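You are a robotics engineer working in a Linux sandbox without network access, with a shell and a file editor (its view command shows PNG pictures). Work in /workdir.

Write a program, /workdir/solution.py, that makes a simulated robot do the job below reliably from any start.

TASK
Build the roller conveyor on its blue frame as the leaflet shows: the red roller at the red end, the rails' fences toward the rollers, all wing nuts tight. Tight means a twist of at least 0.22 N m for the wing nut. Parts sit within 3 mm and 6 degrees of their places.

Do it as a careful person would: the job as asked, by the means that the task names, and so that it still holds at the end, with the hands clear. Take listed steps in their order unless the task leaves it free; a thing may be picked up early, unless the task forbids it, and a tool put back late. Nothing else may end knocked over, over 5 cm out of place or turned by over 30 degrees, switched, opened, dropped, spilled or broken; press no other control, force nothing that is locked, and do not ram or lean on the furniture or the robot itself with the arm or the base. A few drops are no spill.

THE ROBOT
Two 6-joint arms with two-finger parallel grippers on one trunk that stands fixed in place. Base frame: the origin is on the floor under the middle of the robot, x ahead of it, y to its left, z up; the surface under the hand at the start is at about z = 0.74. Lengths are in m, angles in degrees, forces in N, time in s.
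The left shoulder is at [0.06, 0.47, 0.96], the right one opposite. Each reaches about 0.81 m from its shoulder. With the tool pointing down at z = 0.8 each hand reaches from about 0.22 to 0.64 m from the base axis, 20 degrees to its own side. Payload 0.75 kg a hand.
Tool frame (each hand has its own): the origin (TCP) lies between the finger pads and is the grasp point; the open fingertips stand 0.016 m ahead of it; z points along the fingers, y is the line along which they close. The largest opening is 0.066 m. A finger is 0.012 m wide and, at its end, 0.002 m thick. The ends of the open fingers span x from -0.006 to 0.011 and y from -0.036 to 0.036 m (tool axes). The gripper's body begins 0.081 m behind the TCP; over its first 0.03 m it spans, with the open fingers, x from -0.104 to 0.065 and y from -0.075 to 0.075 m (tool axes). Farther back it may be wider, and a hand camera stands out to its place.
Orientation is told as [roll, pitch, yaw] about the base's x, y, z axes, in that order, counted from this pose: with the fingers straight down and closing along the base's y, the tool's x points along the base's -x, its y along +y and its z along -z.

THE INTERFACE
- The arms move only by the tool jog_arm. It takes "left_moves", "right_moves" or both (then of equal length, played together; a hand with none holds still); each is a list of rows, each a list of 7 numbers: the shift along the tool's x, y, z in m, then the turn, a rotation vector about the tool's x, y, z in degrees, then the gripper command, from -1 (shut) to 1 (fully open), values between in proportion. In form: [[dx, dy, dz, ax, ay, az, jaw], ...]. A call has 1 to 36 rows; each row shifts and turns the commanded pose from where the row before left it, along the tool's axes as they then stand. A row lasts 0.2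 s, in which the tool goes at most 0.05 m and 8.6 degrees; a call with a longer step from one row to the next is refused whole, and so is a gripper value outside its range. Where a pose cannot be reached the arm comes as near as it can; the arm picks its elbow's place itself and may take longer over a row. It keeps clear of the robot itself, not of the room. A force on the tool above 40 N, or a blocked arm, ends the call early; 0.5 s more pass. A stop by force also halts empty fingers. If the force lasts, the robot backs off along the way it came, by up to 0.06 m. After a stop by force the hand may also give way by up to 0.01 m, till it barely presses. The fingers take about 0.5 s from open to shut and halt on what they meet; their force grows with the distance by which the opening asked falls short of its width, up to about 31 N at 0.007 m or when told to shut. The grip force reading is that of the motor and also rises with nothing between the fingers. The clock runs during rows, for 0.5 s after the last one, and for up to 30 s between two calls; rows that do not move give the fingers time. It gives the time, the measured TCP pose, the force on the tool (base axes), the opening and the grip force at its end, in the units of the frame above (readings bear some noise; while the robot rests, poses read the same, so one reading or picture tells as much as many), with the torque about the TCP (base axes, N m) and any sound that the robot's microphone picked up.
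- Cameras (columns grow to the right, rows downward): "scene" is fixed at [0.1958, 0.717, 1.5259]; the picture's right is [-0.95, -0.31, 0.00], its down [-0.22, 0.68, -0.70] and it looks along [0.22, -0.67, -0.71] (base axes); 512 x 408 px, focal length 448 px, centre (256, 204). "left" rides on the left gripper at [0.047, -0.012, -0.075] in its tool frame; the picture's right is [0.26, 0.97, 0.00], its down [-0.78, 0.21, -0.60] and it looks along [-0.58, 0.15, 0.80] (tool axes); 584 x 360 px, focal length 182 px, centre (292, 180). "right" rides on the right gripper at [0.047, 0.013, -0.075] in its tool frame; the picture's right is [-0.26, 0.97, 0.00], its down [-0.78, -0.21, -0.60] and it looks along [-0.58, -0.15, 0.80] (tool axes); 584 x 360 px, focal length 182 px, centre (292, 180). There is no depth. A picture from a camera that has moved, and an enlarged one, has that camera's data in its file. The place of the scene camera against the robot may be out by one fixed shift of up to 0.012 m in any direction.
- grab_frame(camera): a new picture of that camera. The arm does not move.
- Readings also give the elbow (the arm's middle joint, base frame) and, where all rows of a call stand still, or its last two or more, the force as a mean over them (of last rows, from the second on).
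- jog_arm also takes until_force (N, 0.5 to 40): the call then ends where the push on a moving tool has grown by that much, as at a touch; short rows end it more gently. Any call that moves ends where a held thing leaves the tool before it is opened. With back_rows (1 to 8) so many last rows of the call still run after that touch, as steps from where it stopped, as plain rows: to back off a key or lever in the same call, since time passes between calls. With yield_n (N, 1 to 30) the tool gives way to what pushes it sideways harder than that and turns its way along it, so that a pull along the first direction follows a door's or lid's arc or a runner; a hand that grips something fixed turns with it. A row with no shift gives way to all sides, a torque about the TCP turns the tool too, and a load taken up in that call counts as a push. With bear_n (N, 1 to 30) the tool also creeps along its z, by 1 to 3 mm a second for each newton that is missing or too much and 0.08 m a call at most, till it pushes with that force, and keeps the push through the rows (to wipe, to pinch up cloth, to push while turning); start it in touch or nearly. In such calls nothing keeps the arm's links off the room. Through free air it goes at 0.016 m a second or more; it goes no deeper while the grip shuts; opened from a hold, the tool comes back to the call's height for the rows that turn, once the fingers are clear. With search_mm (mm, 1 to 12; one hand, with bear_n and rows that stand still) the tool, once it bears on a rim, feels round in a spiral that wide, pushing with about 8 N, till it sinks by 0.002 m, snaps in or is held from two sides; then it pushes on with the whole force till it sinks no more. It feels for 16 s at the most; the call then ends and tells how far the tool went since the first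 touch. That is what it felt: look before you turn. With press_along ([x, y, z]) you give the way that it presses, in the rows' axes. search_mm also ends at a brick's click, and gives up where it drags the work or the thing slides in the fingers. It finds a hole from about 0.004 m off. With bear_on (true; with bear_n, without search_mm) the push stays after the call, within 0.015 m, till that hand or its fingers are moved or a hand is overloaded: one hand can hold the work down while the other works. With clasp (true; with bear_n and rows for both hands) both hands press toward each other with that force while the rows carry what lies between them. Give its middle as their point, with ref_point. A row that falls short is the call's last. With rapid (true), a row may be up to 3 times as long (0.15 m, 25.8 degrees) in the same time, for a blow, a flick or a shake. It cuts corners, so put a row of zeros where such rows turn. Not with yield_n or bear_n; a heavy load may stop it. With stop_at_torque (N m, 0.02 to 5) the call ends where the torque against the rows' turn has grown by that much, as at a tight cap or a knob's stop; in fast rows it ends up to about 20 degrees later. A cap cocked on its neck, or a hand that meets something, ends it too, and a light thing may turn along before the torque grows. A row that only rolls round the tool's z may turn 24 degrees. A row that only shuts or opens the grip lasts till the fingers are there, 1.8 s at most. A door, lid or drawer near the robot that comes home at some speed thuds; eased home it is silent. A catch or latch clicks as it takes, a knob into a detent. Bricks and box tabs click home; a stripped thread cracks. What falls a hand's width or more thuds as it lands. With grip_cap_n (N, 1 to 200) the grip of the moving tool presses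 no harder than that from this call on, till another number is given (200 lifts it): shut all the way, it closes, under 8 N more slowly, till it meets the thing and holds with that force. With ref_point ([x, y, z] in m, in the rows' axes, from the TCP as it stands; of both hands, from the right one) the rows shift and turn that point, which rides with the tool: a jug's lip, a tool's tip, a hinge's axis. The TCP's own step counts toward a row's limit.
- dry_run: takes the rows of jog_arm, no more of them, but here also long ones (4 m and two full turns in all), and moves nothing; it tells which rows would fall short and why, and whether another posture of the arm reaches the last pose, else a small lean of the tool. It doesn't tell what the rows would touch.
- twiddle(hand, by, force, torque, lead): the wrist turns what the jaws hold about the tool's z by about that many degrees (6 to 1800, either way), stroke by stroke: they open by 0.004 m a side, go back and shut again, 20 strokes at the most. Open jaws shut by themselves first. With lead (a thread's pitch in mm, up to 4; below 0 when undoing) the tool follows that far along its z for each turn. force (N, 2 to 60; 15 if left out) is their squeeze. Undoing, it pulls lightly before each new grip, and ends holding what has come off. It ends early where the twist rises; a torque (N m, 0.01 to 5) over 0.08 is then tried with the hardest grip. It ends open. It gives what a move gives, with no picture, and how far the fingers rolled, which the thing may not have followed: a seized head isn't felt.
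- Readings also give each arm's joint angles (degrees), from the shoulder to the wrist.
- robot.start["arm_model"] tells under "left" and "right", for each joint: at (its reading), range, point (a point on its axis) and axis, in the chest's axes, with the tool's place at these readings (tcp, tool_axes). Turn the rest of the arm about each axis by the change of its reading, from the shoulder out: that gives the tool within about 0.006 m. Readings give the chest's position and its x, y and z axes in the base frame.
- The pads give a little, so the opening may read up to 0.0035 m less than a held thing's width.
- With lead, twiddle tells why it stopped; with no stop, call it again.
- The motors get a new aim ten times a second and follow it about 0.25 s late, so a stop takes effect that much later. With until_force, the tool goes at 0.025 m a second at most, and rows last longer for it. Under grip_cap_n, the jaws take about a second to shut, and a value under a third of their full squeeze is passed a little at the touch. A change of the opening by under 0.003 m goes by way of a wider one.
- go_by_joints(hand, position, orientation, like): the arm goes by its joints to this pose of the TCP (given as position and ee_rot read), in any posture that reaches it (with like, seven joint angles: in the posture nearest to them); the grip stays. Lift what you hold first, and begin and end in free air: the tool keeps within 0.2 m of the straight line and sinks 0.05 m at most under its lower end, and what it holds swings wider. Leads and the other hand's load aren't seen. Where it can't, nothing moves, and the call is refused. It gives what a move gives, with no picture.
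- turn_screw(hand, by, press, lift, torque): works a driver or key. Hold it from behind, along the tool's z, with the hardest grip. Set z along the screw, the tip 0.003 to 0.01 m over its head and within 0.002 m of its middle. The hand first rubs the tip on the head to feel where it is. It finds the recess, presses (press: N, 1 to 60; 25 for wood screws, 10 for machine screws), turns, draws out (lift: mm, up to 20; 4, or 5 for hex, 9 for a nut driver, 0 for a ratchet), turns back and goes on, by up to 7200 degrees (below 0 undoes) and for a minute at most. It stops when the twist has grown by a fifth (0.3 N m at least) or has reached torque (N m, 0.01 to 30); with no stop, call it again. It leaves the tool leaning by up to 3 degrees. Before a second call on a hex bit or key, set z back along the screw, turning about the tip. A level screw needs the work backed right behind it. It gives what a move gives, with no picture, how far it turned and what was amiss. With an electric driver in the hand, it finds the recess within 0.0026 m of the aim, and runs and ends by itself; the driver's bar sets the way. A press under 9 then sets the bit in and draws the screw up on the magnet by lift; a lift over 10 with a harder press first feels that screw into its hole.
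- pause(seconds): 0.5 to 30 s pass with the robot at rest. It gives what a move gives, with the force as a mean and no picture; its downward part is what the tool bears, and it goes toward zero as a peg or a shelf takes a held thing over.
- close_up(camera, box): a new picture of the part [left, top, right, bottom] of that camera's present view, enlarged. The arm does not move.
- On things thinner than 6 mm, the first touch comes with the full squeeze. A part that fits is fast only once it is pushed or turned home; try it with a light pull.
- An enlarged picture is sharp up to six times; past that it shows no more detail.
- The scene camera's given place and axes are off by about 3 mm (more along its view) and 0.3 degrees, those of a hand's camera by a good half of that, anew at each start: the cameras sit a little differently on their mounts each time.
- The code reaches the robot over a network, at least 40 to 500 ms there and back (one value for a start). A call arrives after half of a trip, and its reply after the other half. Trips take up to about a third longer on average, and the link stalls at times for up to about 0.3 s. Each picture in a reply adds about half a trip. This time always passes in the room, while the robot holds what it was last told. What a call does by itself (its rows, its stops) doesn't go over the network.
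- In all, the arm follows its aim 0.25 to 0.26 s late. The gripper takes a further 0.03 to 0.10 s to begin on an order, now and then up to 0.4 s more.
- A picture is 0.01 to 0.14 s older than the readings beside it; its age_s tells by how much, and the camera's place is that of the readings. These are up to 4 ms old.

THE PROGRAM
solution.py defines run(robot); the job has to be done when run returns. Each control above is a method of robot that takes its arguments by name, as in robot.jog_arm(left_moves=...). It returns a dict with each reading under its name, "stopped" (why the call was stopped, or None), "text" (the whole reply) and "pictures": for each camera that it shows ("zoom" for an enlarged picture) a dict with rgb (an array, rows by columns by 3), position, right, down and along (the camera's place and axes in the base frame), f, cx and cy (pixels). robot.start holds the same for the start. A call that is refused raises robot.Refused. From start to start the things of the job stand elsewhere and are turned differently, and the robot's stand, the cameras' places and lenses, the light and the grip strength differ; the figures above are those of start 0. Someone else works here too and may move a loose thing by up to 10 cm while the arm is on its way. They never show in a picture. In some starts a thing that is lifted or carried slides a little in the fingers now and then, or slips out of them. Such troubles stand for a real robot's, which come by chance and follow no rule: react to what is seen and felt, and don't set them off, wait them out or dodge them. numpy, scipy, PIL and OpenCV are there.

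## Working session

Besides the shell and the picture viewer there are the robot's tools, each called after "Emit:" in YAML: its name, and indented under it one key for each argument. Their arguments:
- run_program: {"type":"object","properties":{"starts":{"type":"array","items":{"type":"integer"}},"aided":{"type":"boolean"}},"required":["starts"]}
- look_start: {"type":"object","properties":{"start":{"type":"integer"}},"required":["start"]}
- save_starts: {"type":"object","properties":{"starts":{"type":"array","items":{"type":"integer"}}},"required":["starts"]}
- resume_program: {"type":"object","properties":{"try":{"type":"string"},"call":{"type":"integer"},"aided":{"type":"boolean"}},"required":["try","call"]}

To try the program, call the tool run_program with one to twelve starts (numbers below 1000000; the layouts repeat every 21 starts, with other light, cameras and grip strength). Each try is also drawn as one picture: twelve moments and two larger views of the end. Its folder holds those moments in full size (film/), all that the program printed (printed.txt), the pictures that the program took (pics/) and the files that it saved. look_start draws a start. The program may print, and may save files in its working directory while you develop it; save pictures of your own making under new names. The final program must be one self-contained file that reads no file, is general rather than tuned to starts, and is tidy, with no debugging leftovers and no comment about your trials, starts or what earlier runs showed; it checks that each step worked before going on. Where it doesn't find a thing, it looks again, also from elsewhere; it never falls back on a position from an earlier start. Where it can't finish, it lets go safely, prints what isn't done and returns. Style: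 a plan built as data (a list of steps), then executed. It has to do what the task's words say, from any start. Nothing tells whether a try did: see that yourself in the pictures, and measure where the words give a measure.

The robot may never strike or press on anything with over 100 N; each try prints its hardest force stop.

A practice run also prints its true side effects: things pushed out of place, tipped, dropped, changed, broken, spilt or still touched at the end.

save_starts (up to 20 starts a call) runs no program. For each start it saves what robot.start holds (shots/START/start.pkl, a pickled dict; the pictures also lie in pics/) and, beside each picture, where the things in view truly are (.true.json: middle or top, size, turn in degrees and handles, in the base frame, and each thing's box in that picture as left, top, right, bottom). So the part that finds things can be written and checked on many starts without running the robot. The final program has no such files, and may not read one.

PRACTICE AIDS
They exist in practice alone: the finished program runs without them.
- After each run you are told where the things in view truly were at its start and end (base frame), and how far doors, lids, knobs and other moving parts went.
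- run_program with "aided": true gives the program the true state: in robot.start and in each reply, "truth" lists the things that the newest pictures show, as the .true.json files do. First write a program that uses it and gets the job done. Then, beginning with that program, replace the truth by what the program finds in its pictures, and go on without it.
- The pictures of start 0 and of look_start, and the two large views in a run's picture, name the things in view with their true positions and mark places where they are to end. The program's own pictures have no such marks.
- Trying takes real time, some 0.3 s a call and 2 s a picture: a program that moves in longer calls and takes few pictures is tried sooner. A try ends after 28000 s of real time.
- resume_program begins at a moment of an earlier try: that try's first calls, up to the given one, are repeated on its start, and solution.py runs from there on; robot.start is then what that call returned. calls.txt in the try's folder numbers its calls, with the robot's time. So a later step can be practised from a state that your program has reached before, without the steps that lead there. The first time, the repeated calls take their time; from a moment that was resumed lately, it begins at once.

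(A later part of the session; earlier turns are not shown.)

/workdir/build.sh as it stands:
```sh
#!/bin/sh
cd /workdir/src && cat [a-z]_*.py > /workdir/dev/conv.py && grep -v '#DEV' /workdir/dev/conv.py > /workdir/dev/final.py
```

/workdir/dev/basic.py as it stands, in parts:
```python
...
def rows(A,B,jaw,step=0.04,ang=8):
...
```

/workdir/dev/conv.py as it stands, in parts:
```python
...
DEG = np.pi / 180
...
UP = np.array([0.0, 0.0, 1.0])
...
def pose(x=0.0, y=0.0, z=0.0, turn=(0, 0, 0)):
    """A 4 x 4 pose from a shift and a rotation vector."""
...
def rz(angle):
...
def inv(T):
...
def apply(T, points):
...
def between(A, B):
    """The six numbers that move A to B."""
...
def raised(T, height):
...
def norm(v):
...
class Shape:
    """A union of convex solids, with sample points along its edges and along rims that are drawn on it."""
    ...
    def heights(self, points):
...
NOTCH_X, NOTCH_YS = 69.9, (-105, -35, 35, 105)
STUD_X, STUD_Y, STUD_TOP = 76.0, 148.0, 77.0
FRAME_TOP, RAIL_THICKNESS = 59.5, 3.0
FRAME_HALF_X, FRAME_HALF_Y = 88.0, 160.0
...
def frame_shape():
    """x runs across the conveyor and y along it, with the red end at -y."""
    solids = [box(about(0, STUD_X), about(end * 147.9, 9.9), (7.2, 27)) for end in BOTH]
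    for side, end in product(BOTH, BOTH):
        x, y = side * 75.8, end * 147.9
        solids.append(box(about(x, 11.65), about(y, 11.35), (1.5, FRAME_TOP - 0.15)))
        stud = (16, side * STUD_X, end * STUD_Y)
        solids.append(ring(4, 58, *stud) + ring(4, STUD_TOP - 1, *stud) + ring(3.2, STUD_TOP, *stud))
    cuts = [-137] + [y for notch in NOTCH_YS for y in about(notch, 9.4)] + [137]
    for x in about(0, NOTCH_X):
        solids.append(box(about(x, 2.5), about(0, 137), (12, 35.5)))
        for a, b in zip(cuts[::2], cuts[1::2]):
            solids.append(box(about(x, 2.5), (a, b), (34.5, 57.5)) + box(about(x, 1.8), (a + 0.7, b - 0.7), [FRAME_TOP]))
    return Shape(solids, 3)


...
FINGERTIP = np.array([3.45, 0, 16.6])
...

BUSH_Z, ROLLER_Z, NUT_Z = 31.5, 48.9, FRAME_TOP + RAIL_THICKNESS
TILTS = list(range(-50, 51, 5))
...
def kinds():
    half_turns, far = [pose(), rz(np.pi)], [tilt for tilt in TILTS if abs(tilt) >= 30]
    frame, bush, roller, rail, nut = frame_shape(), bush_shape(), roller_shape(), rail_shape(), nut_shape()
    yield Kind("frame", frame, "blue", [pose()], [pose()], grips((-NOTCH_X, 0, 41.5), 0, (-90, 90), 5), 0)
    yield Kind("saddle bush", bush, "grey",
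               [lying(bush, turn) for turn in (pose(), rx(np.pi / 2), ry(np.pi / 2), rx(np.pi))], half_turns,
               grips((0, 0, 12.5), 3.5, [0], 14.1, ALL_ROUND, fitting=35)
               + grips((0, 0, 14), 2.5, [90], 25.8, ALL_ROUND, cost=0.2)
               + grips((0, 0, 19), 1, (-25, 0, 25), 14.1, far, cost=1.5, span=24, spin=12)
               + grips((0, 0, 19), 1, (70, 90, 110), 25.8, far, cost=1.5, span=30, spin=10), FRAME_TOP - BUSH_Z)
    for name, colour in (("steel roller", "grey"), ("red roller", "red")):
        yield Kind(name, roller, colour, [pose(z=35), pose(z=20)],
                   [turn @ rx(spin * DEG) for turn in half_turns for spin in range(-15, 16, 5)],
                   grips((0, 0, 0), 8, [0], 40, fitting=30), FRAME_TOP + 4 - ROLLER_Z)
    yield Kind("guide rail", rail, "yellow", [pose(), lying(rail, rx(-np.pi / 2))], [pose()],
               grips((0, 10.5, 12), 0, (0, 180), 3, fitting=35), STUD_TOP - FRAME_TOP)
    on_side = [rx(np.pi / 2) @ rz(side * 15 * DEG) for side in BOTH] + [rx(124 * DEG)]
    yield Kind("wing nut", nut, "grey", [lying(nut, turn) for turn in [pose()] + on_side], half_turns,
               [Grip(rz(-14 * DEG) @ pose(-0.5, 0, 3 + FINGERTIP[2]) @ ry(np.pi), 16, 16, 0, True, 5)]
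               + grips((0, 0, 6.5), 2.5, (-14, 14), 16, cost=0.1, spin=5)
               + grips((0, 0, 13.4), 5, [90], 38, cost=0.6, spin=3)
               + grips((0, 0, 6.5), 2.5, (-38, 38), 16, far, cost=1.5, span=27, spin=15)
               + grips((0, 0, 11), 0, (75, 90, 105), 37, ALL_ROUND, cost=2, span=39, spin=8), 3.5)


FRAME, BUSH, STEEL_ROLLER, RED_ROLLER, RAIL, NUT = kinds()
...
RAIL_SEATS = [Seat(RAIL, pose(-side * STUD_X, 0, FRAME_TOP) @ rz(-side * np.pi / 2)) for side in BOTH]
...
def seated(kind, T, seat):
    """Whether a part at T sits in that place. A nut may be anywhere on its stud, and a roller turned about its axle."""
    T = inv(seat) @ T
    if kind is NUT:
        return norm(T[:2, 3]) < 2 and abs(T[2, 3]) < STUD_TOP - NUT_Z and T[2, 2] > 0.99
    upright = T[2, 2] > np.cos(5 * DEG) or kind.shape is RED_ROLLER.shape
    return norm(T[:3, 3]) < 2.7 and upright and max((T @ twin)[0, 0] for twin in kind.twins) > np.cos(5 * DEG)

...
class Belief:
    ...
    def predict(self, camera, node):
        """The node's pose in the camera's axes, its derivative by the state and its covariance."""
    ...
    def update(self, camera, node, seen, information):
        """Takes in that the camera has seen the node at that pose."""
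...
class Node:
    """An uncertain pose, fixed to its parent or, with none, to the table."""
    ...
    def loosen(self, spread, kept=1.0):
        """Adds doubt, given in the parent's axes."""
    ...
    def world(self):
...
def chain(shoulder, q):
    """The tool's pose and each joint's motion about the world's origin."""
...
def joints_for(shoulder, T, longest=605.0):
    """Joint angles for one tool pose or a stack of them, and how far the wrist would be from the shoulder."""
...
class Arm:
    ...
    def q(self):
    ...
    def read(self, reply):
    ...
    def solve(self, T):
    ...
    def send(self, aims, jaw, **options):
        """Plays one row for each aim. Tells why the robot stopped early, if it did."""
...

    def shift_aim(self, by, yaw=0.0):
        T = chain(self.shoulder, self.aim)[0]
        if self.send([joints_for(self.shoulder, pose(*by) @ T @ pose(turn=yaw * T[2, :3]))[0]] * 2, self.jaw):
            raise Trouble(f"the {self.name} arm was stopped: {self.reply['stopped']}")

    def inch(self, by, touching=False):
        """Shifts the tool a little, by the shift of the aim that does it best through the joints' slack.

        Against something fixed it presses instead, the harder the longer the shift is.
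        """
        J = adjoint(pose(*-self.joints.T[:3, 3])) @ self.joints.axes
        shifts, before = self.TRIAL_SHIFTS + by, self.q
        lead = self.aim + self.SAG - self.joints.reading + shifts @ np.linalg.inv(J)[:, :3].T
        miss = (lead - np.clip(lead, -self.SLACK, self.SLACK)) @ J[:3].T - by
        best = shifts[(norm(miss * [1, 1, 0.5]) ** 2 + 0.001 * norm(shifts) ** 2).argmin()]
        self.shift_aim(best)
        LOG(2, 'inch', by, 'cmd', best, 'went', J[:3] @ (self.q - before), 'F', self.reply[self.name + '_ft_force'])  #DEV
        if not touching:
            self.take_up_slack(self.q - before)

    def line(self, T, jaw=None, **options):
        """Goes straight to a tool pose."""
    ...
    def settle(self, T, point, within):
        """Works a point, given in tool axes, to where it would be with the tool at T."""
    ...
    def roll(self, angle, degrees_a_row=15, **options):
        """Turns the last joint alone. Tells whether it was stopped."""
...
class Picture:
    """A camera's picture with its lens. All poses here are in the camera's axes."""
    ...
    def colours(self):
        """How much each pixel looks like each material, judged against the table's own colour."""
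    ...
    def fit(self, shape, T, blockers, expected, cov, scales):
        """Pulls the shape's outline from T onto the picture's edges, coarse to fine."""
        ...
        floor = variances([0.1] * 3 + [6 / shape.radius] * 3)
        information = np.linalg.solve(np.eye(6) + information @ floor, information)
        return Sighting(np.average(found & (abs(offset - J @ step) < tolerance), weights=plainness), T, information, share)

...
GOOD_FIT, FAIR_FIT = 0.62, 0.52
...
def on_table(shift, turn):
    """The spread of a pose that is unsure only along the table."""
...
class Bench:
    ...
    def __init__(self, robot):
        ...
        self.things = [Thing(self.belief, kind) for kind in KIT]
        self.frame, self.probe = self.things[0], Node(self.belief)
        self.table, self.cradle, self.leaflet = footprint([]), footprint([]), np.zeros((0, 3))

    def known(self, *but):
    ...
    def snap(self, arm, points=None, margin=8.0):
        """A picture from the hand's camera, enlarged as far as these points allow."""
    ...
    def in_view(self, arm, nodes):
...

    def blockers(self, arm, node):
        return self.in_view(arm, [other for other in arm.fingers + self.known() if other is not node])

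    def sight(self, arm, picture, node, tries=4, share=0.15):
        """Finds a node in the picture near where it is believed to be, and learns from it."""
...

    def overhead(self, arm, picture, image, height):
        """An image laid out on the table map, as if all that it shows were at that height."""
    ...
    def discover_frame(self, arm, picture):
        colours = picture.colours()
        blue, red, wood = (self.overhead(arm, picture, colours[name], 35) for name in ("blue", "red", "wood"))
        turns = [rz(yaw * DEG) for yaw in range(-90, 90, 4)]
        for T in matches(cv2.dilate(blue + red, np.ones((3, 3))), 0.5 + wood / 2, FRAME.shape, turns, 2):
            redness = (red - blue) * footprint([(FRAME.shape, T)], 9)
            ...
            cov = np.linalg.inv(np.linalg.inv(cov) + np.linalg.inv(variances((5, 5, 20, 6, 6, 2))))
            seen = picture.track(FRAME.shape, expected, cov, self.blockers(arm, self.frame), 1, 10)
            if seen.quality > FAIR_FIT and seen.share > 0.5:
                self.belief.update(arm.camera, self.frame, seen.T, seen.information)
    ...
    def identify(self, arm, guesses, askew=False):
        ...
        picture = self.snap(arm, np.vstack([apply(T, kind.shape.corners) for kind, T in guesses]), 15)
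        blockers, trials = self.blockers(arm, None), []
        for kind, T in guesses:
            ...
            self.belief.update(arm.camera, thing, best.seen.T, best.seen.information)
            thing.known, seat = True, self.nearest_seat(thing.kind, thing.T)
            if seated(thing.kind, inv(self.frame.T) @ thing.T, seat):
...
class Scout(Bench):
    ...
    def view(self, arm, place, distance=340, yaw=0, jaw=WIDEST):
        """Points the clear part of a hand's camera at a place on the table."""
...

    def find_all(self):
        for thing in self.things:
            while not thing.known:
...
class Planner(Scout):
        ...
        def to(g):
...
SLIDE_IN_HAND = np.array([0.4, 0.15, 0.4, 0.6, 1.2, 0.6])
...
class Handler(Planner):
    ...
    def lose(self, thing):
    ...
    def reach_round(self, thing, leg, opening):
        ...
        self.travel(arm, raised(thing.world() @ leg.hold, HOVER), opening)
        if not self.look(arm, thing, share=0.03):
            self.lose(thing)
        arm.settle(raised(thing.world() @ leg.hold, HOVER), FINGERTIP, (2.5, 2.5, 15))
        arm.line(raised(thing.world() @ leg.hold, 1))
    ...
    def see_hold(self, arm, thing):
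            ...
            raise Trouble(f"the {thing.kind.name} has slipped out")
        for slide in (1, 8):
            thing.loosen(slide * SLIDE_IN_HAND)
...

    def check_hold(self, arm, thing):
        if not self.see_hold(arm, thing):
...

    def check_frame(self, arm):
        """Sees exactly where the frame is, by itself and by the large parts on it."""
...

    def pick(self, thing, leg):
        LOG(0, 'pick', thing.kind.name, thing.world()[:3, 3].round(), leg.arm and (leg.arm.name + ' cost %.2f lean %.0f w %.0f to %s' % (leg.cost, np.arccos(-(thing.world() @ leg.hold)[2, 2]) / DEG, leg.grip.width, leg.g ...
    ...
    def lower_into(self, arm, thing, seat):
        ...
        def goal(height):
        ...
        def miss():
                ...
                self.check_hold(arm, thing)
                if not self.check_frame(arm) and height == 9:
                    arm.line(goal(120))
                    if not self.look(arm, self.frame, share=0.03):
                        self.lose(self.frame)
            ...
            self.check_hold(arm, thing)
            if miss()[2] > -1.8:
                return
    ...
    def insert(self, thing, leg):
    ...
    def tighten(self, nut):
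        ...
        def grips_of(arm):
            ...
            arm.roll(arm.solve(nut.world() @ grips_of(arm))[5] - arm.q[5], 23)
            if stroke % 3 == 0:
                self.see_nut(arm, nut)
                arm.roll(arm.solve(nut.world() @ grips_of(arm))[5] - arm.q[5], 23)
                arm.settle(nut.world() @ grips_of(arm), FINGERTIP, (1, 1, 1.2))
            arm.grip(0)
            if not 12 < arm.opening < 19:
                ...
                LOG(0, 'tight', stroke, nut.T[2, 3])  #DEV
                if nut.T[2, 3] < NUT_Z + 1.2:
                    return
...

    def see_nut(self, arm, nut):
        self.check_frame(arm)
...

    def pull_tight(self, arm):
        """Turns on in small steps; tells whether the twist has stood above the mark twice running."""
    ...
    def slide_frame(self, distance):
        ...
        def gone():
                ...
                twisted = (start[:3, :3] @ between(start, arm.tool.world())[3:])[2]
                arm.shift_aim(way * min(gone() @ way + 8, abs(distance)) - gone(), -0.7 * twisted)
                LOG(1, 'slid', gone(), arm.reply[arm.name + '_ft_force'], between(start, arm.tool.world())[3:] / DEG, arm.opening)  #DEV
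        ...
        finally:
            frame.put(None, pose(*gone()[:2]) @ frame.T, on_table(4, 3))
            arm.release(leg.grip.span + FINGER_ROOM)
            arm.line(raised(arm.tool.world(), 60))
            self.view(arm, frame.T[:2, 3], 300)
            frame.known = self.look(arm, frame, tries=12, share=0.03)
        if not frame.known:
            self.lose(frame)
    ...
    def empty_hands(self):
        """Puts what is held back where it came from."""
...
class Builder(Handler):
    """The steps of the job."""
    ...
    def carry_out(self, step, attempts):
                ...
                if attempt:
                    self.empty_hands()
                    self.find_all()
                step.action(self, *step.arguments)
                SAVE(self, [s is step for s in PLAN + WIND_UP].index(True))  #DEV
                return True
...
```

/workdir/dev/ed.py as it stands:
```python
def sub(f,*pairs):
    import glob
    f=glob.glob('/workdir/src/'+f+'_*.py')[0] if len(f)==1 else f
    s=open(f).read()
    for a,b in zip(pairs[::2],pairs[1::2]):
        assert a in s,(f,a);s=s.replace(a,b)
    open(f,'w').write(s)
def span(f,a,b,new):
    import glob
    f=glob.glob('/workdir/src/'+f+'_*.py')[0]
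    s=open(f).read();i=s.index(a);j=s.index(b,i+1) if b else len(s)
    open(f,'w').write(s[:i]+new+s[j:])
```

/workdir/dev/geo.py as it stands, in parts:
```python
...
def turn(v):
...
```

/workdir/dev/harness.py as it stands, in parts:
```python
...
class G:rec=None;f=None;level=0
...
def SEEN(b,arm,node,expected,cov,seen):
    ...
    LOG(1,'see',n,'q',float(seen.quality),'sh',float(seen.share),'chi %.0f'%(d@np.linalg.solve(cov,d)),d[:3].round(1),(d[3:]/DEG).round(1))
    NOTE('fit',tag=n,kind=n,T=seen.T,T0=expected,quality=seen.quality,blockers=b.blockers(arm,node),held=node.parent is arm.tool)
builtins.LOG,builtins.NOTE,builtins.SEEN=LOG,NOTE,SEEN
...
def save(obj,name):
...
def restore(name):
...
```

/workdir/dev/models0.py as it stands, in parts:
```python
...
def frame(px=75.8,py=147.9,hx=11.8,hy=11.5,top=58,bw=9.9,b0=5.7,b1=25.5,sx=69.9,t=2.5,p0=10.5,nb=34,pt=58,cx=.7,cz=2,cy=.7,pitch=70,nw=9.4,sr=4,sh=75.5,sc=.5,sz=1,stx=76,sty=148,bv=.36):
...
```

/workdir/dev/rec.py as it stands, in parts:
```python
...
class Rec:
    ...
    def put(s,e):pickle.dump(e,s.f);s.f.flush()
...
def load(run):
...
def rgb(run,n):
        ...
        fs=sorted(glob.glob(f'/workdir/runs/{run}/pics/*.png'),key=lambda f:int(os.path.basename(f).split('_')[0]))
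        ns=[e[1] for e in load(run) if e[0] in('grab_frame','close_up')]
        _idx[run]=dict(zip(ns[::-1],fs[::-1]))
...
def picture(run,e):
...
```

View /tmp/m.png

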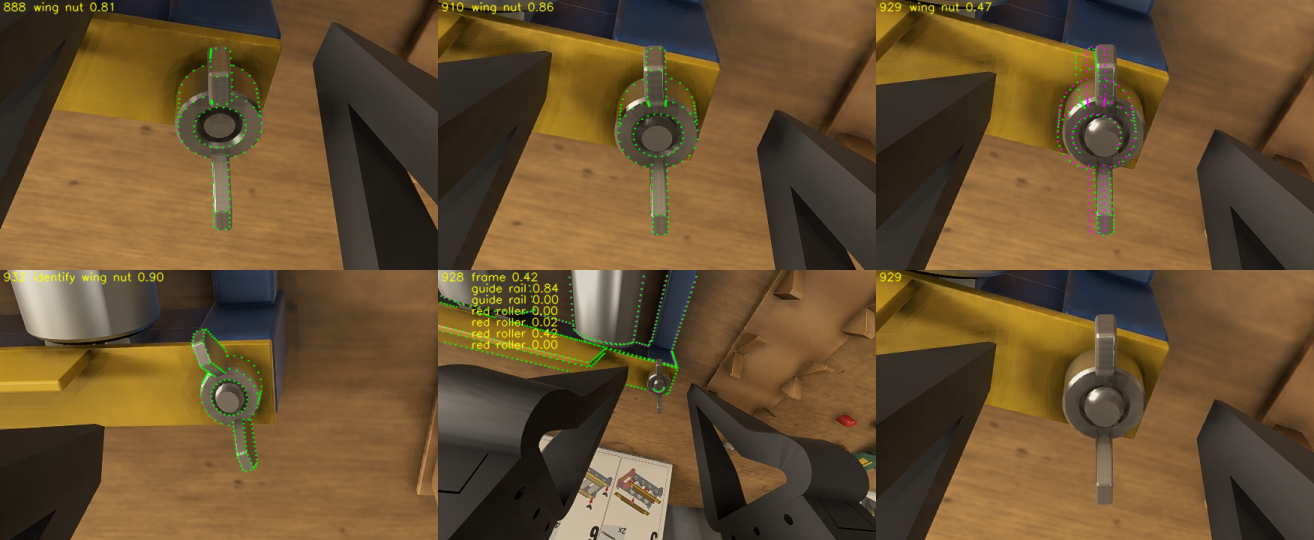

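```bash
cd /workdir && export OMP_NUM_THREADS=1 && cat > /tmp/ecc.py <<'E'
import sys;sys.path.insert(0,'/workdir/dev')
from harness import *
from rec import *
for run in sys.argv[1:]:
    L=[e for e in load(run) if e[0]=='jog_arm'];rows=[]
    def P(e,a):
        T=pose(*np.array(e[3][a+'_position'])*1000);T[:3,:3]=Rotation.from_euler('xyz',e[3][a+'_ee_rot'],degrees=True).as_matrix()*[-1,1,-1];return T
    for i,e in enumerate(L[:-1]):
        if 'stop_at_torque' in e[2] and not e[3]['stopped']:
            a='left' if 'left_moves' in e[2] else 'right'
            A,B,C,D=[P(L[i+k],a) for k in(-2,-1,0,1)]
            F=lambda k:np.array(L[i+k][3][a+'_ft_force'])@B[:3,:3]
            rows.append(np.r_[e[1],(inv(A)@B)[:3,3],(inv(B)@C)[:3,3],(inv(B)@D)[:3,3],F(-1)-F(-2),F(0)-F(1)])
    print(run);print(np.array(rows).round(1)[::2])
E
python /tmp/ecc.py 020_start0 020_start8 020_start9
```

```text
020_start0
[[762.    0.3   0.2   0.1  -3.3   0.8   0.2  -0.9   0.8  -0.6  -1.    0.7  -2.2 -11.9  -6.3   0.3]
 [770.    0.3  -0.5  -0.   -1.    0.    0.4  -1.    0.2   0.3  -2.5  -1.4  -0.5  -3.7  -2.1   0.2]
 [783.    0.2  -0.7   0.2  -0.1  -0.    0.4   0.5   0.4   0.1   0.5  -1.2   1.1  -4.1  -2.5  -1.8]
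 [795.    0.2   0.9   0.4  -1.5   0.    0.4   0.3   1.1   0.2  -1.4  -2.    1.  -10.1  -6.1  -0.5]
 [803.    0.   -0.8  -0.    0.2  -0.1   0.4   0.5   0.2   0.3  -1.1  -1.8   0.1  -4.3  -4.1  -0.9]
 [860.    0.3  -0.4  -0.   -2.3  -0.3   0.5  -0.2   0.9   0.1  -0.2  -0.5  -2.2  -7.1  -4.4   3. ]
 [868.    0.3   0.2  -0.1  -0.5   0.1   0.4   0.1   0.5  -0.1   2.4   1.3  -1.7  -1.   -1.5  -0.3]
 [881.   -0.    0.9   0.1   1.7  -0.2   0.3   0.7  -0.7   0.2  -0.7  -0.8  -1.6   3.2   2.8  -0.9]
 [893.    0.2  -0.3   0.4   1.   -0.1   0.5   2.5   1.8   0.5  -1.1  -1.7  -2.1  -3.4  -4.7  -1.2]
 [901.    0.6  -0.5  -0.   -1.1   0.    0.6  -0.7   0.3   0.5  -1.1  -1.2  -2.9   1.5   1.5  -0.9]]
020_start8
[[843.    0.3   0.7  -0.1   0.2  -0.2   0.4  -0.6  -0.6   0.5   0.7  -0.5  -1.5   0.8   0.1   0.4]
 [851.   -0.4   0.3  -0.1  -0.8  -0.2   0.4  -0.8  -0.1   0.4   4.8   3.1   0.4  -2.3  -2.2   0.3]
 [865.   -0.    0.1  -0.1  -0.8   0.1   0.5  -0.9   0.1   0.6   1.7   1.1  -0.8   1.9   1.5  -0.2]
 [876.    0.1  -0.4  -0.1  -1.9   0.    0.5  -0.7   1.3   0.6  -2.8  -2.7  -0.8  -2.   -0.9  -0.1]
 [884.    0.3  -0.1  -0.   -2.1  -0.5   0.8  -2.1  -0.3   1.    3.1   2.9   0.6  -1.4   0.2  -0.2]
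 [942.   -0.2   0.2  -0.3  -1.4  -0.    0.4  -1.3  -0.8   0.2   0.5   0.7  -1.    2.1   2.9  -0.1]
 [950.   -0.2   0.2   0.    0.7   0.1   0.4   0.7  -0.6   0.4  -2.1  -1.7  -0.7   1.2   1.8  -1.6]
 [963.   -0.2  -0.6  -0.1  -2.6  -0.2   0.3  -0.6   0.8   0.3   1.    2.4  -0.1  -4.4  -2.4  -1.3]
 [975.   -0.4   0.6   0.    0.6  -0.    0.5   1.8   1.5  -0.1   0.9   1.5  -3.2  -6.3  -7.   -0.7]
 [983.   -0.   -0.9  -0.2   0.   -0.1   0.4  -0.1  -0.2   0.4  -0.1  -3.5  -0.3   5.1   5.4  -1.9]]
020_start9
[[876.    0.1   0.2  -0.    0.3  -0.1   0.6   0.8  -0.    1.6   5.6   2.1  -1.5   4.7   4.3   0.4]
 [884.    0.5  -1.4  -0.1   1.6   0.    0.4   3.4   0.9   5.8   3.8   2.3   0.5  18.7  12.3  -1.8]
 [902.    0.3   0.3  -0.    0.4  -0.    0.5   1.2   0.4   0.2   3.3   2.8  -1.4  -6.   -5.1  -0.1]
 [917.    0.3  -0.2  -0.   -0.2   0.1   0.3   0.    0.5  -1.5   3.6   2.3  -0.2 -10.8  -9.9   0.6]
 [925.    0.5  -0.6  -0.5  -4.1   0.5   0.6  -4.    0.8  -0.6  -3.2  -2.8  -1.  -11.5  -9.4   1.7]]
```

```bash
cd /workdir && export OMP_NUM_THREADS=1 && python - <<'E'
import sys;sys.path.insert(0,'dev')
from ed import *
sub('a','76.0, 148.0, 77.0','76.0, 148.0, 77.5','59.5, 3.0','60.0, 3.0','(7.2, 27)','(7.7, 27.5)','(1.5, FRAME_TOP - 0.15)','(2, FRAME_TOP - 0.15)','(12, 35.5)','(12.5, 36)','(34.5, 57.5)','(35, 58)')
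sub('b','31.5, 48.9,','32.0, 49.4,','pose(-0.5, 0, 3 + FINGERTIP[2])','pose(z=3 + FINGERTIP[2])','norm(T[:2, 3]) < 2 and','norm(T[:2, 3]) < 8 and')
sub('e','''        information = np.linalg.solve(np.eye(6) + information @ floor, information)''','''        depth = (inv(T)[:3, 3] - shape.middle) * 0.1 / shape.radius
        floor[:3, :3] += np.outer(depth, depth)
        information = np.linalg.solve(np.eye(6) + information @ floor, information)''')
sub('d','''    def shift_aim(self, by, yaw=0.0):
        T = chain(self.shoulder, self.aim)[0]
        if self.send([joints_for(self.shoulder, pose(*by) @ T @ pose(turn=yaw * T[2, :3]))[0]] * 2, self.jaw):''','''    def shift_aim(self, shifts, yaw=0.0):
        T = chain(self.shoulder, self.aim)[0]
        T = T @ pose(turn=yaw * T[2, :3])
        if self.send([joints_for(self.shoulder, pose(*by) @ T)[0] for by in shifts + shifts[-1:]], self.jaw):''',
'''        self.shift_aim(best)
''','''        self.shift_aim([best - rest * by for rest in ((0.9, 0.6, 0.3, 0) if touching else [0])])
''','''        Against something fixed it presses instead, the harder the longer the shift is.''','''        Where it may touch, it takes up the slack first, so as to go straight. Against something fixed it presses,
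        the harder the longer the shift is.''')
sub('i','arm.shift_aim(way * min(gone() @ way + 8, abs(distance)) - gone(), -0.7','arm.shift_aim([way * min(gone() @ way + 8, abs(distance)) - gone()], -0.7')
E
./build.sh; cat > dev/loaded.py <<'E'
import sys;sys.path.insert(0,'/workdir/dev')
from harness import *
from rec import *
G.level=-1
run,state,first,last=sys.argv[1],sys.argv[2],int(sys.argv[3]),int(sys.argv[4])
b=restore(f'/workdir/runs/{run}/state_{state}.pkl');T0=b.frame.T.copy();rng=np.random.default_rng(0)
seenlog=[]
builtins.SEEN=lambda b,arm,node,e,c,seen:seenlog.append((round(float(seen.quality),2),round(seen.share,2)))
for e in load(run):
    if not first<=e[1]<=last:continue
    if e[0]=='jog_arm':
        for a in b.arms:
            if a.name+'_moves' in e[2]:a.read(e[3])
    if e[0]=='grab_frame':
        p=Picture(picture(run,e));save(b,'/tmp/s%s.pkl'%run);out=[]
        for k in range(4):
            c=restore('/tmp/s%s.pkl'%run);arm=[a for a in c.arms if a.name==e[2]['camera']][0];seenlog.clear()
            if k<3:
                c.frame.put(None,T0@pose(*rng.normal(0,10,2))@rz(rng.normal(0,3)*DEG),on_table(12,4));ok=c.sight(arm,p,c.frame,12,.1)
            else:c.frame.known=False;ok=c.discover_frame(arm,p)
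            d=between(T0,c.frame.T);out.append(f'{"ok" if ok else "--"} {seenlog[-1:] and seenlog[-1]} {norm(d[:2]):.1f} {d[5]/DEG:.1f}')
        print(e[1],' | '.join(out))
E
(python dev/loaded.py 020_start0 19 921 965 > /tmp/a & python dev/loaded.py 020_start8 19 1004 1030 >/tmp/b; wait; cat /tmp/a /tmp/b)
```

```text
924 ok (0.76, 0.11) 1.1 -0.2 | ok (0.69, 0.12) 1.2 -0.1 | -- (0.41, 0.1) 16.1 -2.1 | -- [] 0.0 0.0
926 ok (0.77, 0.15) 2.2 -0.3 | ok (0.56, 0.12) 9.7 -0.5 | ok (0.8, 0.13) 1.5 -0.2 | -- [] 0.0 0.0
928 ok (0.56, 0.17) 5.5 1.7 | -- (0.49, 0.19) 15.2 1.1 | -- (0.4, 0.16) 9.1 -2.2 | -- [] 0.0 0.0
930 ok (0.64, 0.13) 1.1 -0.0 | ok (0.77, 0.13) 0.9 -0.0 | -- (0.51, 0.17) 5.8 1.1 | -- [] 0.0 0.0
932 ok (0.57, 0.17) 4.4 1.0 | -- (0.46, 0.21) 19.5 4.5 | -- (0.33, 0.27) 15.6 0.8 | -- [] 0.0 0.0
935 ok (0.6, 0.21) 3.4 0.1 | -- (0.45, 0.32) 22.3 1.1 | ok (0.63, 0.12) 1.7 0.1 | -- [] 0.0 0.0
937 -- (0.82, 0.04) 13.5 1.3 | -- (0.74, 0.04) 13.7 -2.0 | -- (0.72, 0.04) 12.5 5.2 | -- [] 0.0 0.0
939 -- (0.0, 0) 6.0 -0.8 | -- (0.0, 0) 20.6 1.9 | -- (0.0, 0) 22.0 2.1 | -- [] 0.0 0.0
941 -- (0.08, 0.02) 11.8 5.5 | -- (0.0, 0) 14.8 2.8 | -- (0.0, 0) 20.0 0.6 | -- [] 0.0 0.0
943 -- (0.0, 0) 7.4 -3.3 | -- (0.0, 0) 14.2 1.7 | -- (0.0, 0) 15.0 5.1 | -- [] 0.0 0.0
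945 -- (0.0, 0) 16.0 -1.3 | -- (0.0, 0) 7.8 3.1 | -- (0.0, 0) 6.1 -4.0 | -- [] 0.0 0.0
947 -- (0.45, 0.23) 14.9 3.0 | -- (0.51, 0.14) 10.9 2.6 | -- (0.51, 0.18) 14.7 1.9 | -- [] 37.2 -5.4
950 ok (0.65, 0.23) 1.9 -0.1 | ok (0.84, 0.25) 1.6 -0.4 | ok (0.68, 0.32) 1.7 -0.3 | -- [] 11.5 -1.4
952 ok (0.81, 0.15) 2.0 -0.0 | ok (0.77, 0.17) 1.5 0.1 | ok (0.77, 0.16) 2.5 -0.2 | -- [] 312.2 174.6
954 -- (0.0, 0) 14.5 -1.7 | -- (0.0, 0) 14.7 0.8 | -- (0.0, 0) 13.7 -0.0 | -- [] 0.0 0.0
956 -- (0.8, 0.07) 17.5 3.5 | -- (0.66, 0.09) 26.7 1.0 | -- (0.88, 0.08) 5.6 1.1 | -- [] 0.0 0.0
958 -- (0.0, 0) 4.8 -5.7 | -- (0.0, 0) 8.1 3.2 | -- (0.0, 0) 3.0 -2.5 | -- [] 0.0 0.0
960 -- (0.41, 0.07) 5.1 -4.5 | -- (0.5, 0.08) 3.2 -3.6 | -- (0.0, 0) 24.5 -0.9 | -- [] 0.0 0.0
962 ok (0.61, 0.12) 1.5 0.1 | ok (0.59, 0.14) 1.4 0.1 | -- (0.45, 0.14) 18.9 3.2 | -- [] 0.0 0.0
965 ok (0.63, 0.27) 1.2 0.0 | ok (0.6, 0.31) 1.1 -0.1 | -- (0.49, 0.26) 21.9 -0.7 | -- [] 231.9 -177.4
1007 ok (0.85, 0.12) 1.1 0.2 | ok (0.72, 0.15) 1.1 0.2 | -- (0.45, 0.16) 16.1 -2.1 | -- [] 0.0 0.0
1009 ok (0.81, 0.13) 0.9 0.2 | ok (0.6, 0.1) 5.5 -1.0 | ok (0.83, 0.11) 0.9 0.1 | -- [] 0.0 0.0
1011 -- (0.46, 0.17) 11.2 -0.4 | ok (0.63, 0.14) 14.1 0.2 | ok (0.67, 0.16) 14.2 0.1 | -- [] 250.8 178.0
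1013 ok (0.56, 0.13) 1.3 0.1 | -- (0.41, 0.19) 10.3 -0.5 | ok (0.67, 0.16) 1.3 0.1 | -- [] 0.0 0.0
1015 ok (0.82, 0.19) 1.7 0.2 | -- (0.46, 0.22) 19.5 4.5 | ok (0.53, 0.21) 7.7 0.3 | -- [] 262.3 -154.0
1018 ok (0.6, 0.16) 3.0 0.7 | -- (0.44, 0.2) 22.3 1.1 | ok (0.72, 0.11) 1.0 -0.3 | -- [] 0.0 0.0
1020 -- (0.0, 0) 13.5 1.3 | -- (0.0, 0) 13.7 -2.0 | -- (0.0, 0) 12.5 5.2 | -- [] 0.0 0.0
1022 -- (0.0, 0) 6.0 -0.8 | -- (0.0, 0) 20.6 1.9 | -- (0.0, 0) 22.0 2.1 | -- [] 0.0 0.0
1024 -- (0.0, 0) 11.8 5.5 | -- (0.0, 0) 14.8 2.8 | -- (0.0, 0) 20.0 0.6 | -- [] 0.0 0.0
1026 -- (0.0, 0) 7.4 -3.3 | -- (0.0, 0) 14.2 1.7 | -- (0.0, 0) 15.0 5.1 | -- [] 0.0 0.0
1028 -- (0.0, 0) 16.0 -1.3 | -- (0.0, 0) 7.8 3.1 | -- (0.0, 0) 6.1 -4.0 | -- [] 0.0 0.0
1030 ok (0.74, 0.2) 0.6 0.0 | ok (0.84, 0.14) 0.8 -0.2 | ok (0.78, 0.17) 0.6 0.0 | -- [] 249.7 -170.0
```

```bash
cd /workdir && export OMP_NUM_THREADS=1 && python - <<'E'
import sys;sys.path.insert(0,'dev')
from ed import *
span('f','    def blockers','    def overhead','''    def blockers(self, arm, *but):
        return self.in_view(arm, arm.fingers + self.known(*but))

    def track(self, arm, picture, node, expected, cov, tries):
        """Fits a node's shape to the picture. The frame is sought together with the parts that are fitted to it."""
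        shape, parts = node.shape, tuple(thing for thing in self.known() if thing.parent is node and thing.kind is not NUT)
        if parts:
            if parts not in self.assembly:
                self.assembly = {parts: Shape(shape.solids + [apply(part.T, solid) for part in parts for solid in part.shape.solids], 4)}
            shape = self.assembly[parts]
        others = [other for other in arm.fingers + self.known(*parts) if other is not node]
        seen = picture.track(shape, expected, cov, self.in_view(arm, others), 0.78, tries)
        SEEN(self, arm, node, expected, cov, seen)  #DEV
        return seen

    def sight(self, arm, picture, node, tries=4, share=0.03):
        """Finds a node in the picture near where it is believed to be, and learns from it."""
        expected, _, cov = self.belief.predict(arm.camera, node)
        seen = self.track(arm, picture, node, expected, cov, tries)
        if seen.quality < FAIR_FIT or seen.share < share:
            return False
        self.belief.update(arm.camera, node, seen.T, seen.information)
        return True

    def look(self, arm, node, *doubts):
        """Takes a close picture of a node and seeks it there, with each of these further doubts in turn."""
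        picture = self.snap(arm, apply(node.world(), node.shape.points))
        for doubt in doubts or (0, (3, 3, 2, 2, 2, 4)):
            node.loosen(doubt)
            if self.sight(arm, picture, node, 4 + int(2 * np.max(doubt))):
                return True
        return False

''')
sub('f','''self.things[0], Node(self.belief)''','''self.things[0], Node(self.belief)
        self.assembly = {}''','self.blockers(arm, None)','self.blockers(arm)',
'''            seen = picture.track(FRAME.shape, expected, cov, self.blockers(arm, self.frame), 1, 10)''','''            seen = self.track(arm, picture, self.frame, expected, cov, 10)''',
'''        blue, red, wood = (self.overhead(arm, picture, colours[name], 35) for name in ("blue", "red", "wood"))
''','''        blue, red, wood = (self.overhead(arm, picture, colours[name], 35) for name in ("blue", "red", "wood"))
        paint = blue + red + self.overhead(arm, picture, colours["yellow"], FRAME_TOP) * any(map(self.occupant, RAIL_SEATS))
''','cv2.dilate(blue + red,','cv2.dilate(np.minimum(paint, 1),')
sub('dev/loaded.py',"T0=b.frame","b.assembly={};T0=b.frame","out=[]","out=[];t=time.time()","print(e[1],","print(e[1],'%.0fs'%(time.time()-t),","d=between(T0","b.assembly={};d=between(T0")
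E
./build.sh;(python dev/loaded.py 020_start0 19 921 965 > /tmp/a & python dev/loaded.py 020_start8 19 1004 1030 >/tmp/b; wait; cat /tmp/a /tmp/b) | grep -v "(0.0, 0).*(0.0, 0)"
```

```text
924 20s ok (0.71, 0.66) 1.0 -0.0 | ok (0.71, 0.66) 1.0 -0.0 | ok (0.71, 0.66) 1.0 -0.0 | ok (0.71, 0.66) 1.0 -0.0
926 4s ok (0.83, 0.56) 1.1 -0.1 | ok (0.83, 0.56) 1.1 -0.1 | ok (0.83, 0.56) 1.1 -0.1 | -- [] 0.0 0.0
928 20s ok (0.75, 0.69) 0.9 -0.1 | ok (0.75, 0.69) 0.7 -0.1 | ok (0.75, 0.69) 0.8 -0.1 | -- (0.52, 0.61) 38.6 2.6
930 4s ok (0.79, 0.64) 1.0 -0.0 | ok (0.8, 0.64) 1.0 -0.0 | ok (0.79, 0.64) 1.0 -0.0 | ok (0.79, 0.64) 1.0 -0.0
932 20s ok (0.7, 0.67) 1.5 -0.0 | ok (0.74, 0.66) 1.6 -0.1 | ok (0.7, 0.67) 1.5 -0.0 | ok (0.68, 0.66) 1.5 -0.0
935 9s ok (0.81, 0.4) 1.6 0.1 | ok (0.82, 0.4) 1.4 0.0 | ok (0.81, 0.4) 1.6 0.1 | -- (0.2, 0.51) 110.0 -93.4
937 9s -- (0.82, 0.03) 13.5 1.3 | -- (0.76, 0.03) 13.7 -2.0 | -- (0.7, 0.03) 12.5 5.2 | -- [] 0.0 0.0
947 20s ok (0.7, 0.66) 1.7 -0.1 | ok (0.7, 0.65) 1.6 -0.1 | ok (0.7, 0.65) 1.7 -0.1 | ok (0.71, 0.66) 1.6 -0.1
950 4s ok (0.83, 0.64) 1.4 -0.2 | ok (0.85, 0.65) 1.3 -0.1 | ok (0.85, 0.66) 1.3 -0.1 | ok (0.85, 0.65) 1.3 -0.1
952 15s ok (0.78, 0.24) 1.8 0.1 | ok (0.8, 0.23) 1.8 0.1 | ok (0.77, 0.24) 2.0 -0.0 | -- (0.22, 0.72) 312.2 174.6
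956 7s -- (0.65, 0.1) 17.5 3.5 | ok (0.79, 0.1) 0.8 -0.1 | ok (0.79, 0.1) 0.4 0.1 | -- [] 0.0 0.0
960 16s ok (0.67, 0.15) 1.4 0.1 | ok (0.66, 0.15) 1.4 0.1 | ok (0.67, 0.16) 1.4 0.1 | -- [] 0.0 0.0
962 10s ok (0.82, 0.47) 0.8 0.0 | ok (0.82, 0.47) 0.8 0.0 | ok (0.82, 0.47) 0.8 0.0 | -- (0.34, 0.41) 75.9 90.6
965 20s ok (0.76, 0.92) 1.0 -0.0 | ok (0.75, 0.93) 1.0 -0.1 | ok (0.75, 0.93) 1.1 -0.0 | ok (0.76, 0.92) 0.9 -0.0
1007 20s ok (0.7, 0.68) 0.7 0.1 | ok (0.7, 0.68) 0.7 0.1 | ok (0.71, 0.7) 1.0 0.4 | ok (0.69, 0.69) 0.7 0.2
1009 10s ok (0.79, 0.52) 1.0 0.2 | ok (0.79, 0.53) 1.0 0.2 | ok (0.79, 0.53) 1.0 0.2 | -- (0.25, 0.78) 100.4 -94.0
1011 12s ok (0.78, 0.74) 1.0 0.0 | ok (0.78, 0.74) 1.1 0.0 | ok (0.78, 0.74) 1.0 0.0 | -- (0.34, 0.75) 70.6 90.0
1013 20s ok (0.75, 0.62) 0.8 0.0 | ok (0.75, 0.62) 0.8 0.0 | ok (0.75, 0.63) 0.8 0.0 | ok (0.73, 0.63) 0.8 -0.0
1015 4s ok (0.84, 0.57) 1.2 0.2 | ok (0.83, 0.57) 1.2 0.2 | ok (0.84, 0.57) 1.1 0.2 | ok (0.86, 0.57) 1.2 0.2
1018 20s ok (0.64, 0.24) 1.8 -0.7 | ok (0.65, 0.24) 2.2 -0.8 | ok (0.64, 0.24) 1.9 -0.7 | -- (0.17, 0.65) 227.8 178.0
1030 10s ok (0.81, 0.59) 0.5 -0.0 | ok (0.81, 0.59) 0.6 -0.0 | ok (0.8, 0.59) 0.6 -0.0 | -- (0.14, 0.79) 238.6 -170.0
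```

```bash
cd /workdir && export OMP_NUM_THREADS=1 && python - <<'E'
import sys;sys.path.insert(0,'dev')
from ed import *
sub('f','self.in_view(arm, others), 0.78, tries)','self.in_view(arm, others), 0.68 if parts else 0.78, tries)',
'''        for doubt in doubts or (0, (3, 3, 2, 2, 2, 4)):''','''        for doubt in doubts or ((on_table(0.7, 0.25), on_table(4, 2)) if node is self.frame else (0, (3, 3, 2, 2, 2, 4))):''',
'if seen.quality > FAIR_FIT and seen.share > 0.5:','if seen.quality > GOOD_FIT and seen.share > 0.5:',
'''            thing.known, seat = True,''','''            thing.T = raised(thing.T, max(0, -apply(thing.T, thing.shape.corners)[:, 2].min()))
            thing.known, seat = True,''')
sub('g','''    def find_all(self):
''','''    def overview(self, arm):
        """Sees from above where the frame has got to."""
        self.view(arm, self.frame.T[:2, 3], 300)
        self.frame.known = self.look(arm, self.frame, on_table(4, 2), on_table(15, 5))

    def find_all(self):
''')
span('i','        for slide in (1, 8):','    def check_hold','''        return self.look(arm, thing, SLIDE_IN_HAND, 8 * SLIDE_IN_HAND)

''')
span('i','    def check_frame','    def pick','')
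sub('i',', share=0.03):\n            self.lose(thing)','):\n            self.lose(thing)','self.look(arm, thing, share=0.03)','self.look(arm, thing, 0)',
'''                if not self.check_frame(arm) and height == 9:
                    arm.line(goal(120))
                    if not self.look(arm, self.frame, share=0.03):''','''                if not self.look(arm, self.frame) and height == 9:
                    arm.line(goal(120))
                    if not self.look(arm, self.frame):''',
'if miss()[2] > -1.8:','if miss()[2] > -min(4, thing.kind.entry / 2):',
'''            if stroke % 3 == 0:
                self.see_nut(arm, nut)
                arm.roll(arm.solve(nut.world() @ grips_of(arm))[5] - arm.q[5], 23)
                arm.settle(nut.world() @ grips_of(arm), FINGERTIP, (1, 1, 1.2))
''','''            self.see_nut(arm, nut, stroke % 3 == 0)
            arm.settle(nut.world() @ grips_of(arm), FINGERTIP * UP, (1.1, 1.1, 1.5))
''','''                self.see_nut(arm, nut)
                arm.line''','''                self.see_nut(arm, nut, True)
                arm.line''','NUT_Z + 1.2','NUT_Z + 1.5')
span('i','    def see_nut','    def pull_tight','''    def see_nut(self, arm, nut, with_frame):
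        """Sees how far the nut has got, and where the frame has crept to meanwhile."""
        self.frame.loosen(on_table(1.5, 0.4))
        if with_frame:
            self.look(arm, self.frame)
        if not self.look(arm, nut, (0.1, 0.1, 0.5, 0, 0, 6), (2, 2, 2, 0, 0, 25)):
            self.lose(nut)

''')
sub('i','''            frame.put(None, pose(*gone()[:2]) @ frame.T, on_table(4, 3))
''','''            frame.put(None, pose(*gone()[:2]) @ frame.T, on_table(3, 2))
''','''            self.view(arm, frame.T[:2, 3], 300)
            frame.known = self.look(arm, frame, tries=12, share=0.03)
        if not''','''        self.overview(arm)
        if not''')
sub('j','''                    self.empty_hands()
''','''                    self.empty_hands()
                    if self.frame.known:
                        self.overview(self.out[0])
''')
sub('dev/harness.py',"b.blockers(arm,node)","b.blockers(arm,node,*[t for t in b.known() if t.parent is node])")
E
./build.sh; grep -n "share=\|check_frame" dev/conv.py; grep -h "see frame" runs/020_*/log.txt | awk '$2<12 || ($2>76 && $2<92)' | cut -c1-50; cat > dev/disc.py <<'E'
import sys;sys.path.insert(0,'/workdir/dev')
from harness import *
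from rec import *
G.level=1
for run in sys.argv[1:]:
    L=load(run)
    class R:start=L[0][3]
    b=Builder(R)
    for e in L[1:]:
        if e[0]=='jog_arm':
            for a in b.arms:
                if a.name+'_moves' in e[2]:a.read(e[3])
        if e[0]=='grab_frame':print(run,b.discover_frame(b.arms[e[2]['camera']=='left'],Picture(picture(run,e))));break
E
python dev/disc.py 020_start{0,8,9} 012_start{19,6} 008_start{2,7,14,16}
```

```text
862:    def sight(self, arm, picture, node, tries=4, share=0.03):
945:        self.sight(arm, picture, self.frame, tries=1, share=0.3)
1 5 11s   see frame q 0.81 sh 0.73 chi 2 [-2.7  3.
1 7 16s   see frame q 0.80 sh 0.63 chi 3 [ 2.9 -1.
1 82 78s   see frame q 0.83 sh 0.51 chi 1 [-0.3 -0
1 90 90s   see frame q 0.85 sh 0.83 chi 3 [-9.5 17
1 5 11s   see frame q 0.70 sh 0.74 chi 2 [-2.7 -0.
1 7 18s   see frame q 0.81 sh 0.45 chi 2 [-3.4  2.
1 77 102s   see frame q 0.00 sh 0.00 chi 0 [0. 0. 
1 87 114s   see frame q 0.85 sh 0.13 chi 0 [-0.3 -
1 5 12s   see frame q 0.77 sh 0.64 chi 0 [ 0.4 -1.
1 7 18s   see frame q 0.82 sh 0.68 chi 1 [0.5 0.3 
1 78 77s   see frame q 0.83 sh 0.29 chi 1 [ 0.3 -0
1 85 83s   see frame q 0.78 sh 0.48 chi 1 [ 0.6 -0
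  see frame q 0.83 sh 0.75 chi 2 [-3.8  3.6  2.5] [ 1.8  0.8 -0.1]
020_start0 True
  see frame q 0.80 sh 0.66 chi 4 [ 1.   7.8 12.2] [ 1.8 -1.4  0.4]
020_start8 True
  see frame q 0.81 sh 0.81 chi 2 [ 2.1  0.5 -3.1] [-2.7 -1.5  0.9]
020_start9 True
  see frame q 0.77 sh 0.81 chi 3 [-5.1  0.9 -9.9] [0.1 3.4 1.1]
012_start19 True
  see frame q 0.82 sh 0.83 chi 5 [-6.3  2.6  2.7] [ 2.5  2.6 -1.8]
012_start6 True
  see frame q 0.83 sh 0.75 chi 4 [0.2 5.7 1.1] [-0.1 -2.5 -1.9]
008_start2 True
  see frame q 0.76 sh 0.82 chi 2 [ 2.5 -0.4 -1.6] [-1.8 -2.7  0.1]
008_start7 True
  see frame q 0.82 sh 0.81 chi 2 [-0.2  0.5 -1.9] [-2.9 -1.7 -0. ]
008_start14 True
  see frame q 0.82 sh 0.69 chi 10 [-7.8  8.9 14.1] [4.2 3.  0.4]
008_start16 True
```

```bash
cd /workdir && export OMP_NUM_THREADS=1 && cat > /tmp/t.py <<'E'
import sys;sys.path.insert(0,'/workdir/dev')
from harness import *
from rec import *
import re,collections,resource
for run in ('020_start0','020_start8','020_start9'):
    L=[e for e in load(run) if e[0]=='jog_arm']
    print(run,set(k for e in L for k in e[3])-set(L[0][3]),[(e[1],m) for e in L for m in re.findall(r'(?:sound|heard|hear)[^\n]*',e[3]['text'])][:30])
print(L[5][3]['text'])
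b=restore('/workdir/runs/020_start0/state_19.pkl');t=time.time()
S=Shape(FRAME.shape.solids+[apply(p.T,s) for p in b.known() if p.parent is b.frame and p.kind is not NUT for s in p.shape.solids],4);print(time.time()-t,len(S.points),len(S.planes),resource.getrusage(0).ru_maxrss/1024,np.__version__)
eye=np.array([50,20,300.]);P=S.points[::3]
t=time.time();a=S.hides(P,eye,-.05);print(len(P),time.time()-t)
for n in (64,256):
    t=time.time();c=np.concatenate([S.hides(p,eye,-.05) for p in np.array_split(P,len(P)//n)]);print(time.time()-t)
def hides(self,points,eye,grown):
    hidden=np.zeros(len(points),bool);points=np.float32(points).T
    for planes in np.split(self.planes,self.first_plane[1:]):
        a,b=(planes[:,:3]@p+planes[:,3:]-grown for p in (points,np.float32(eye)[:,None]))
        crossing=a/np.where(a==b,1e-6,a-b)
        hidden|=np.where(a>0,np.where(b>0,2,crossing),0).max(0)<np.where((a<=0)&(b>0),crossing,1).min(0)
    return hidden
t=time.time();c=hides(S,P,eye,-.05);print(time.time()-t,(a!=c).sum())
def hides2(self,points,eye,grown):
    b=self.heights(eye)-grown
    r=(self.planes[:,:3]/-b[:,None])@np.float32(points-eye).T   # 1/t
    out=b>0
    enter=np.minimum.reduceat(np.where(out[:,None],r,np.inf),self.first_plane)
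    leave=np.maximum.reduceat(np.where(out[:,None],1,r),self.first_plane)
    return (enter>leave).any(0)
t=time.time();c=hides2(S,P,eye,-.05);print(time.time()-t,(a!=c).sum())
def hides3(self,points,eye,grown):
    rays=np.float32(points-eye).T;hidden=np.zeros(len(points),bool)
    for planes in self.PL:
        b=planes[:,:3]@np.float32(eye)+planes[:,3]-grown
        r=(planes[:,:3]/-b[:,None])@rays
        hidden|=r[b>0].min(0,initial=np.inf)>r[b<=0].max(0,initial=1)
    return hidden
S.PL=np.split(S.planes,S.first_plane[1:])
t=time.time();c=hides3(S,P,eye,-.05);print(time.time()-t,(a!=c).sum())
for sh in (BUSH.shape,NUT.shape,FRAME.shape):
  sh.PL=np.split(sh.planes,sh.first_plane[1:])
  for P in (sh.points[::2],sh.points[:30]):
    o=[]
    for f in (Shape.hides,hides2,hides3):
        t=time.time();[f(sh,P,eye,-.05) for _ in range(20)];o.append((time.time()-t)*50)
    print(len(P),np.array(o))
E
python /tmp/t.py; free -m; python dev/show.py 020_start8 524,549,543 3 0.75
```

```text
020_start0 {'right_mean force', 'left_mean force', 'stopped in row 10 (left hand)', "right joints allow a turn about the tool's z of"} []
020_start8 {'stopped in row 9 (left hand)', 'left_mean force', 'right_mean force', 'stopped in row 10 (left hand)', "right joints allow a turn about the tool's z of"} []
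020_start9 {'right_mean force', 'stopped in row 5 (left hand)', 'left_mean force', "right joints allow a turn about the tool's z of"} []
clock: 20.7
left_position: [0.2787, 0.51, 1.0576]
left_ee_rot: [-1.0, -0.3, 10.1]
left_ft_force: [3.1, -0.5, 1.5]
left_mean force: [2.83, -0.22, 0.71]
left_moment: [0.01, -0.07, 0.09]
left_opening: 0.0658
left_finger_force: 0.0
left_joint angles: [-11.3, -26.1, 0.0, 115.8, 1.0, 90.1, -1.2]
left_elbow: [-0.0167, 0.4538, 1.2539]
right_position: [0.4553, -0.0617, 0.9209]
right_ee_rot: [8.4, -4.2, -32.5]
right_ft_force: [3.4, 3.2, -1.9]
right_mean force: [3.62, 3.75, -1.72]
right_moment: [-0.01, -0.07, 0.01]
right_opening: 0.0446
right_finger_force: 0.0
right_joint angles: [46.8, 40.1, 0.0, 56.3, -2.6, 74.6, 79.5]
right_elbow: [0.2217, -0.296, 1.1513]
right joints allow a turn about the tool's z of: [90.0, -250.0]
chest position: [0.0001, -0.0, 0.96]
chest axes: [[1.0, 0.0, 0.0], [0.0, 1.0, 0.0], [0.0, 0.0, 1.0]]
0.6561360359191895 9800 1404 326.5546875 2.3.5
3267 0.0654909610748291
0.055727481842041016
0.05408620834350586
0.029848337173461914 0
0.06487226486206055 0
0.0051517486572265625 0
282 [0.36 0.27 0.25]
30 [0.06 0.05 0.22]
176 [0.09 0.06 0.05]
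30 [0.04 0.02 0.05]
1368 [3.59 2.58 0.59]
30 [0.11 0.08 0.36]
               total        used        free      shared  buff/cache   available
Mem:            3984         403        3499          13         310        3581
Swap:              0           0           0
```

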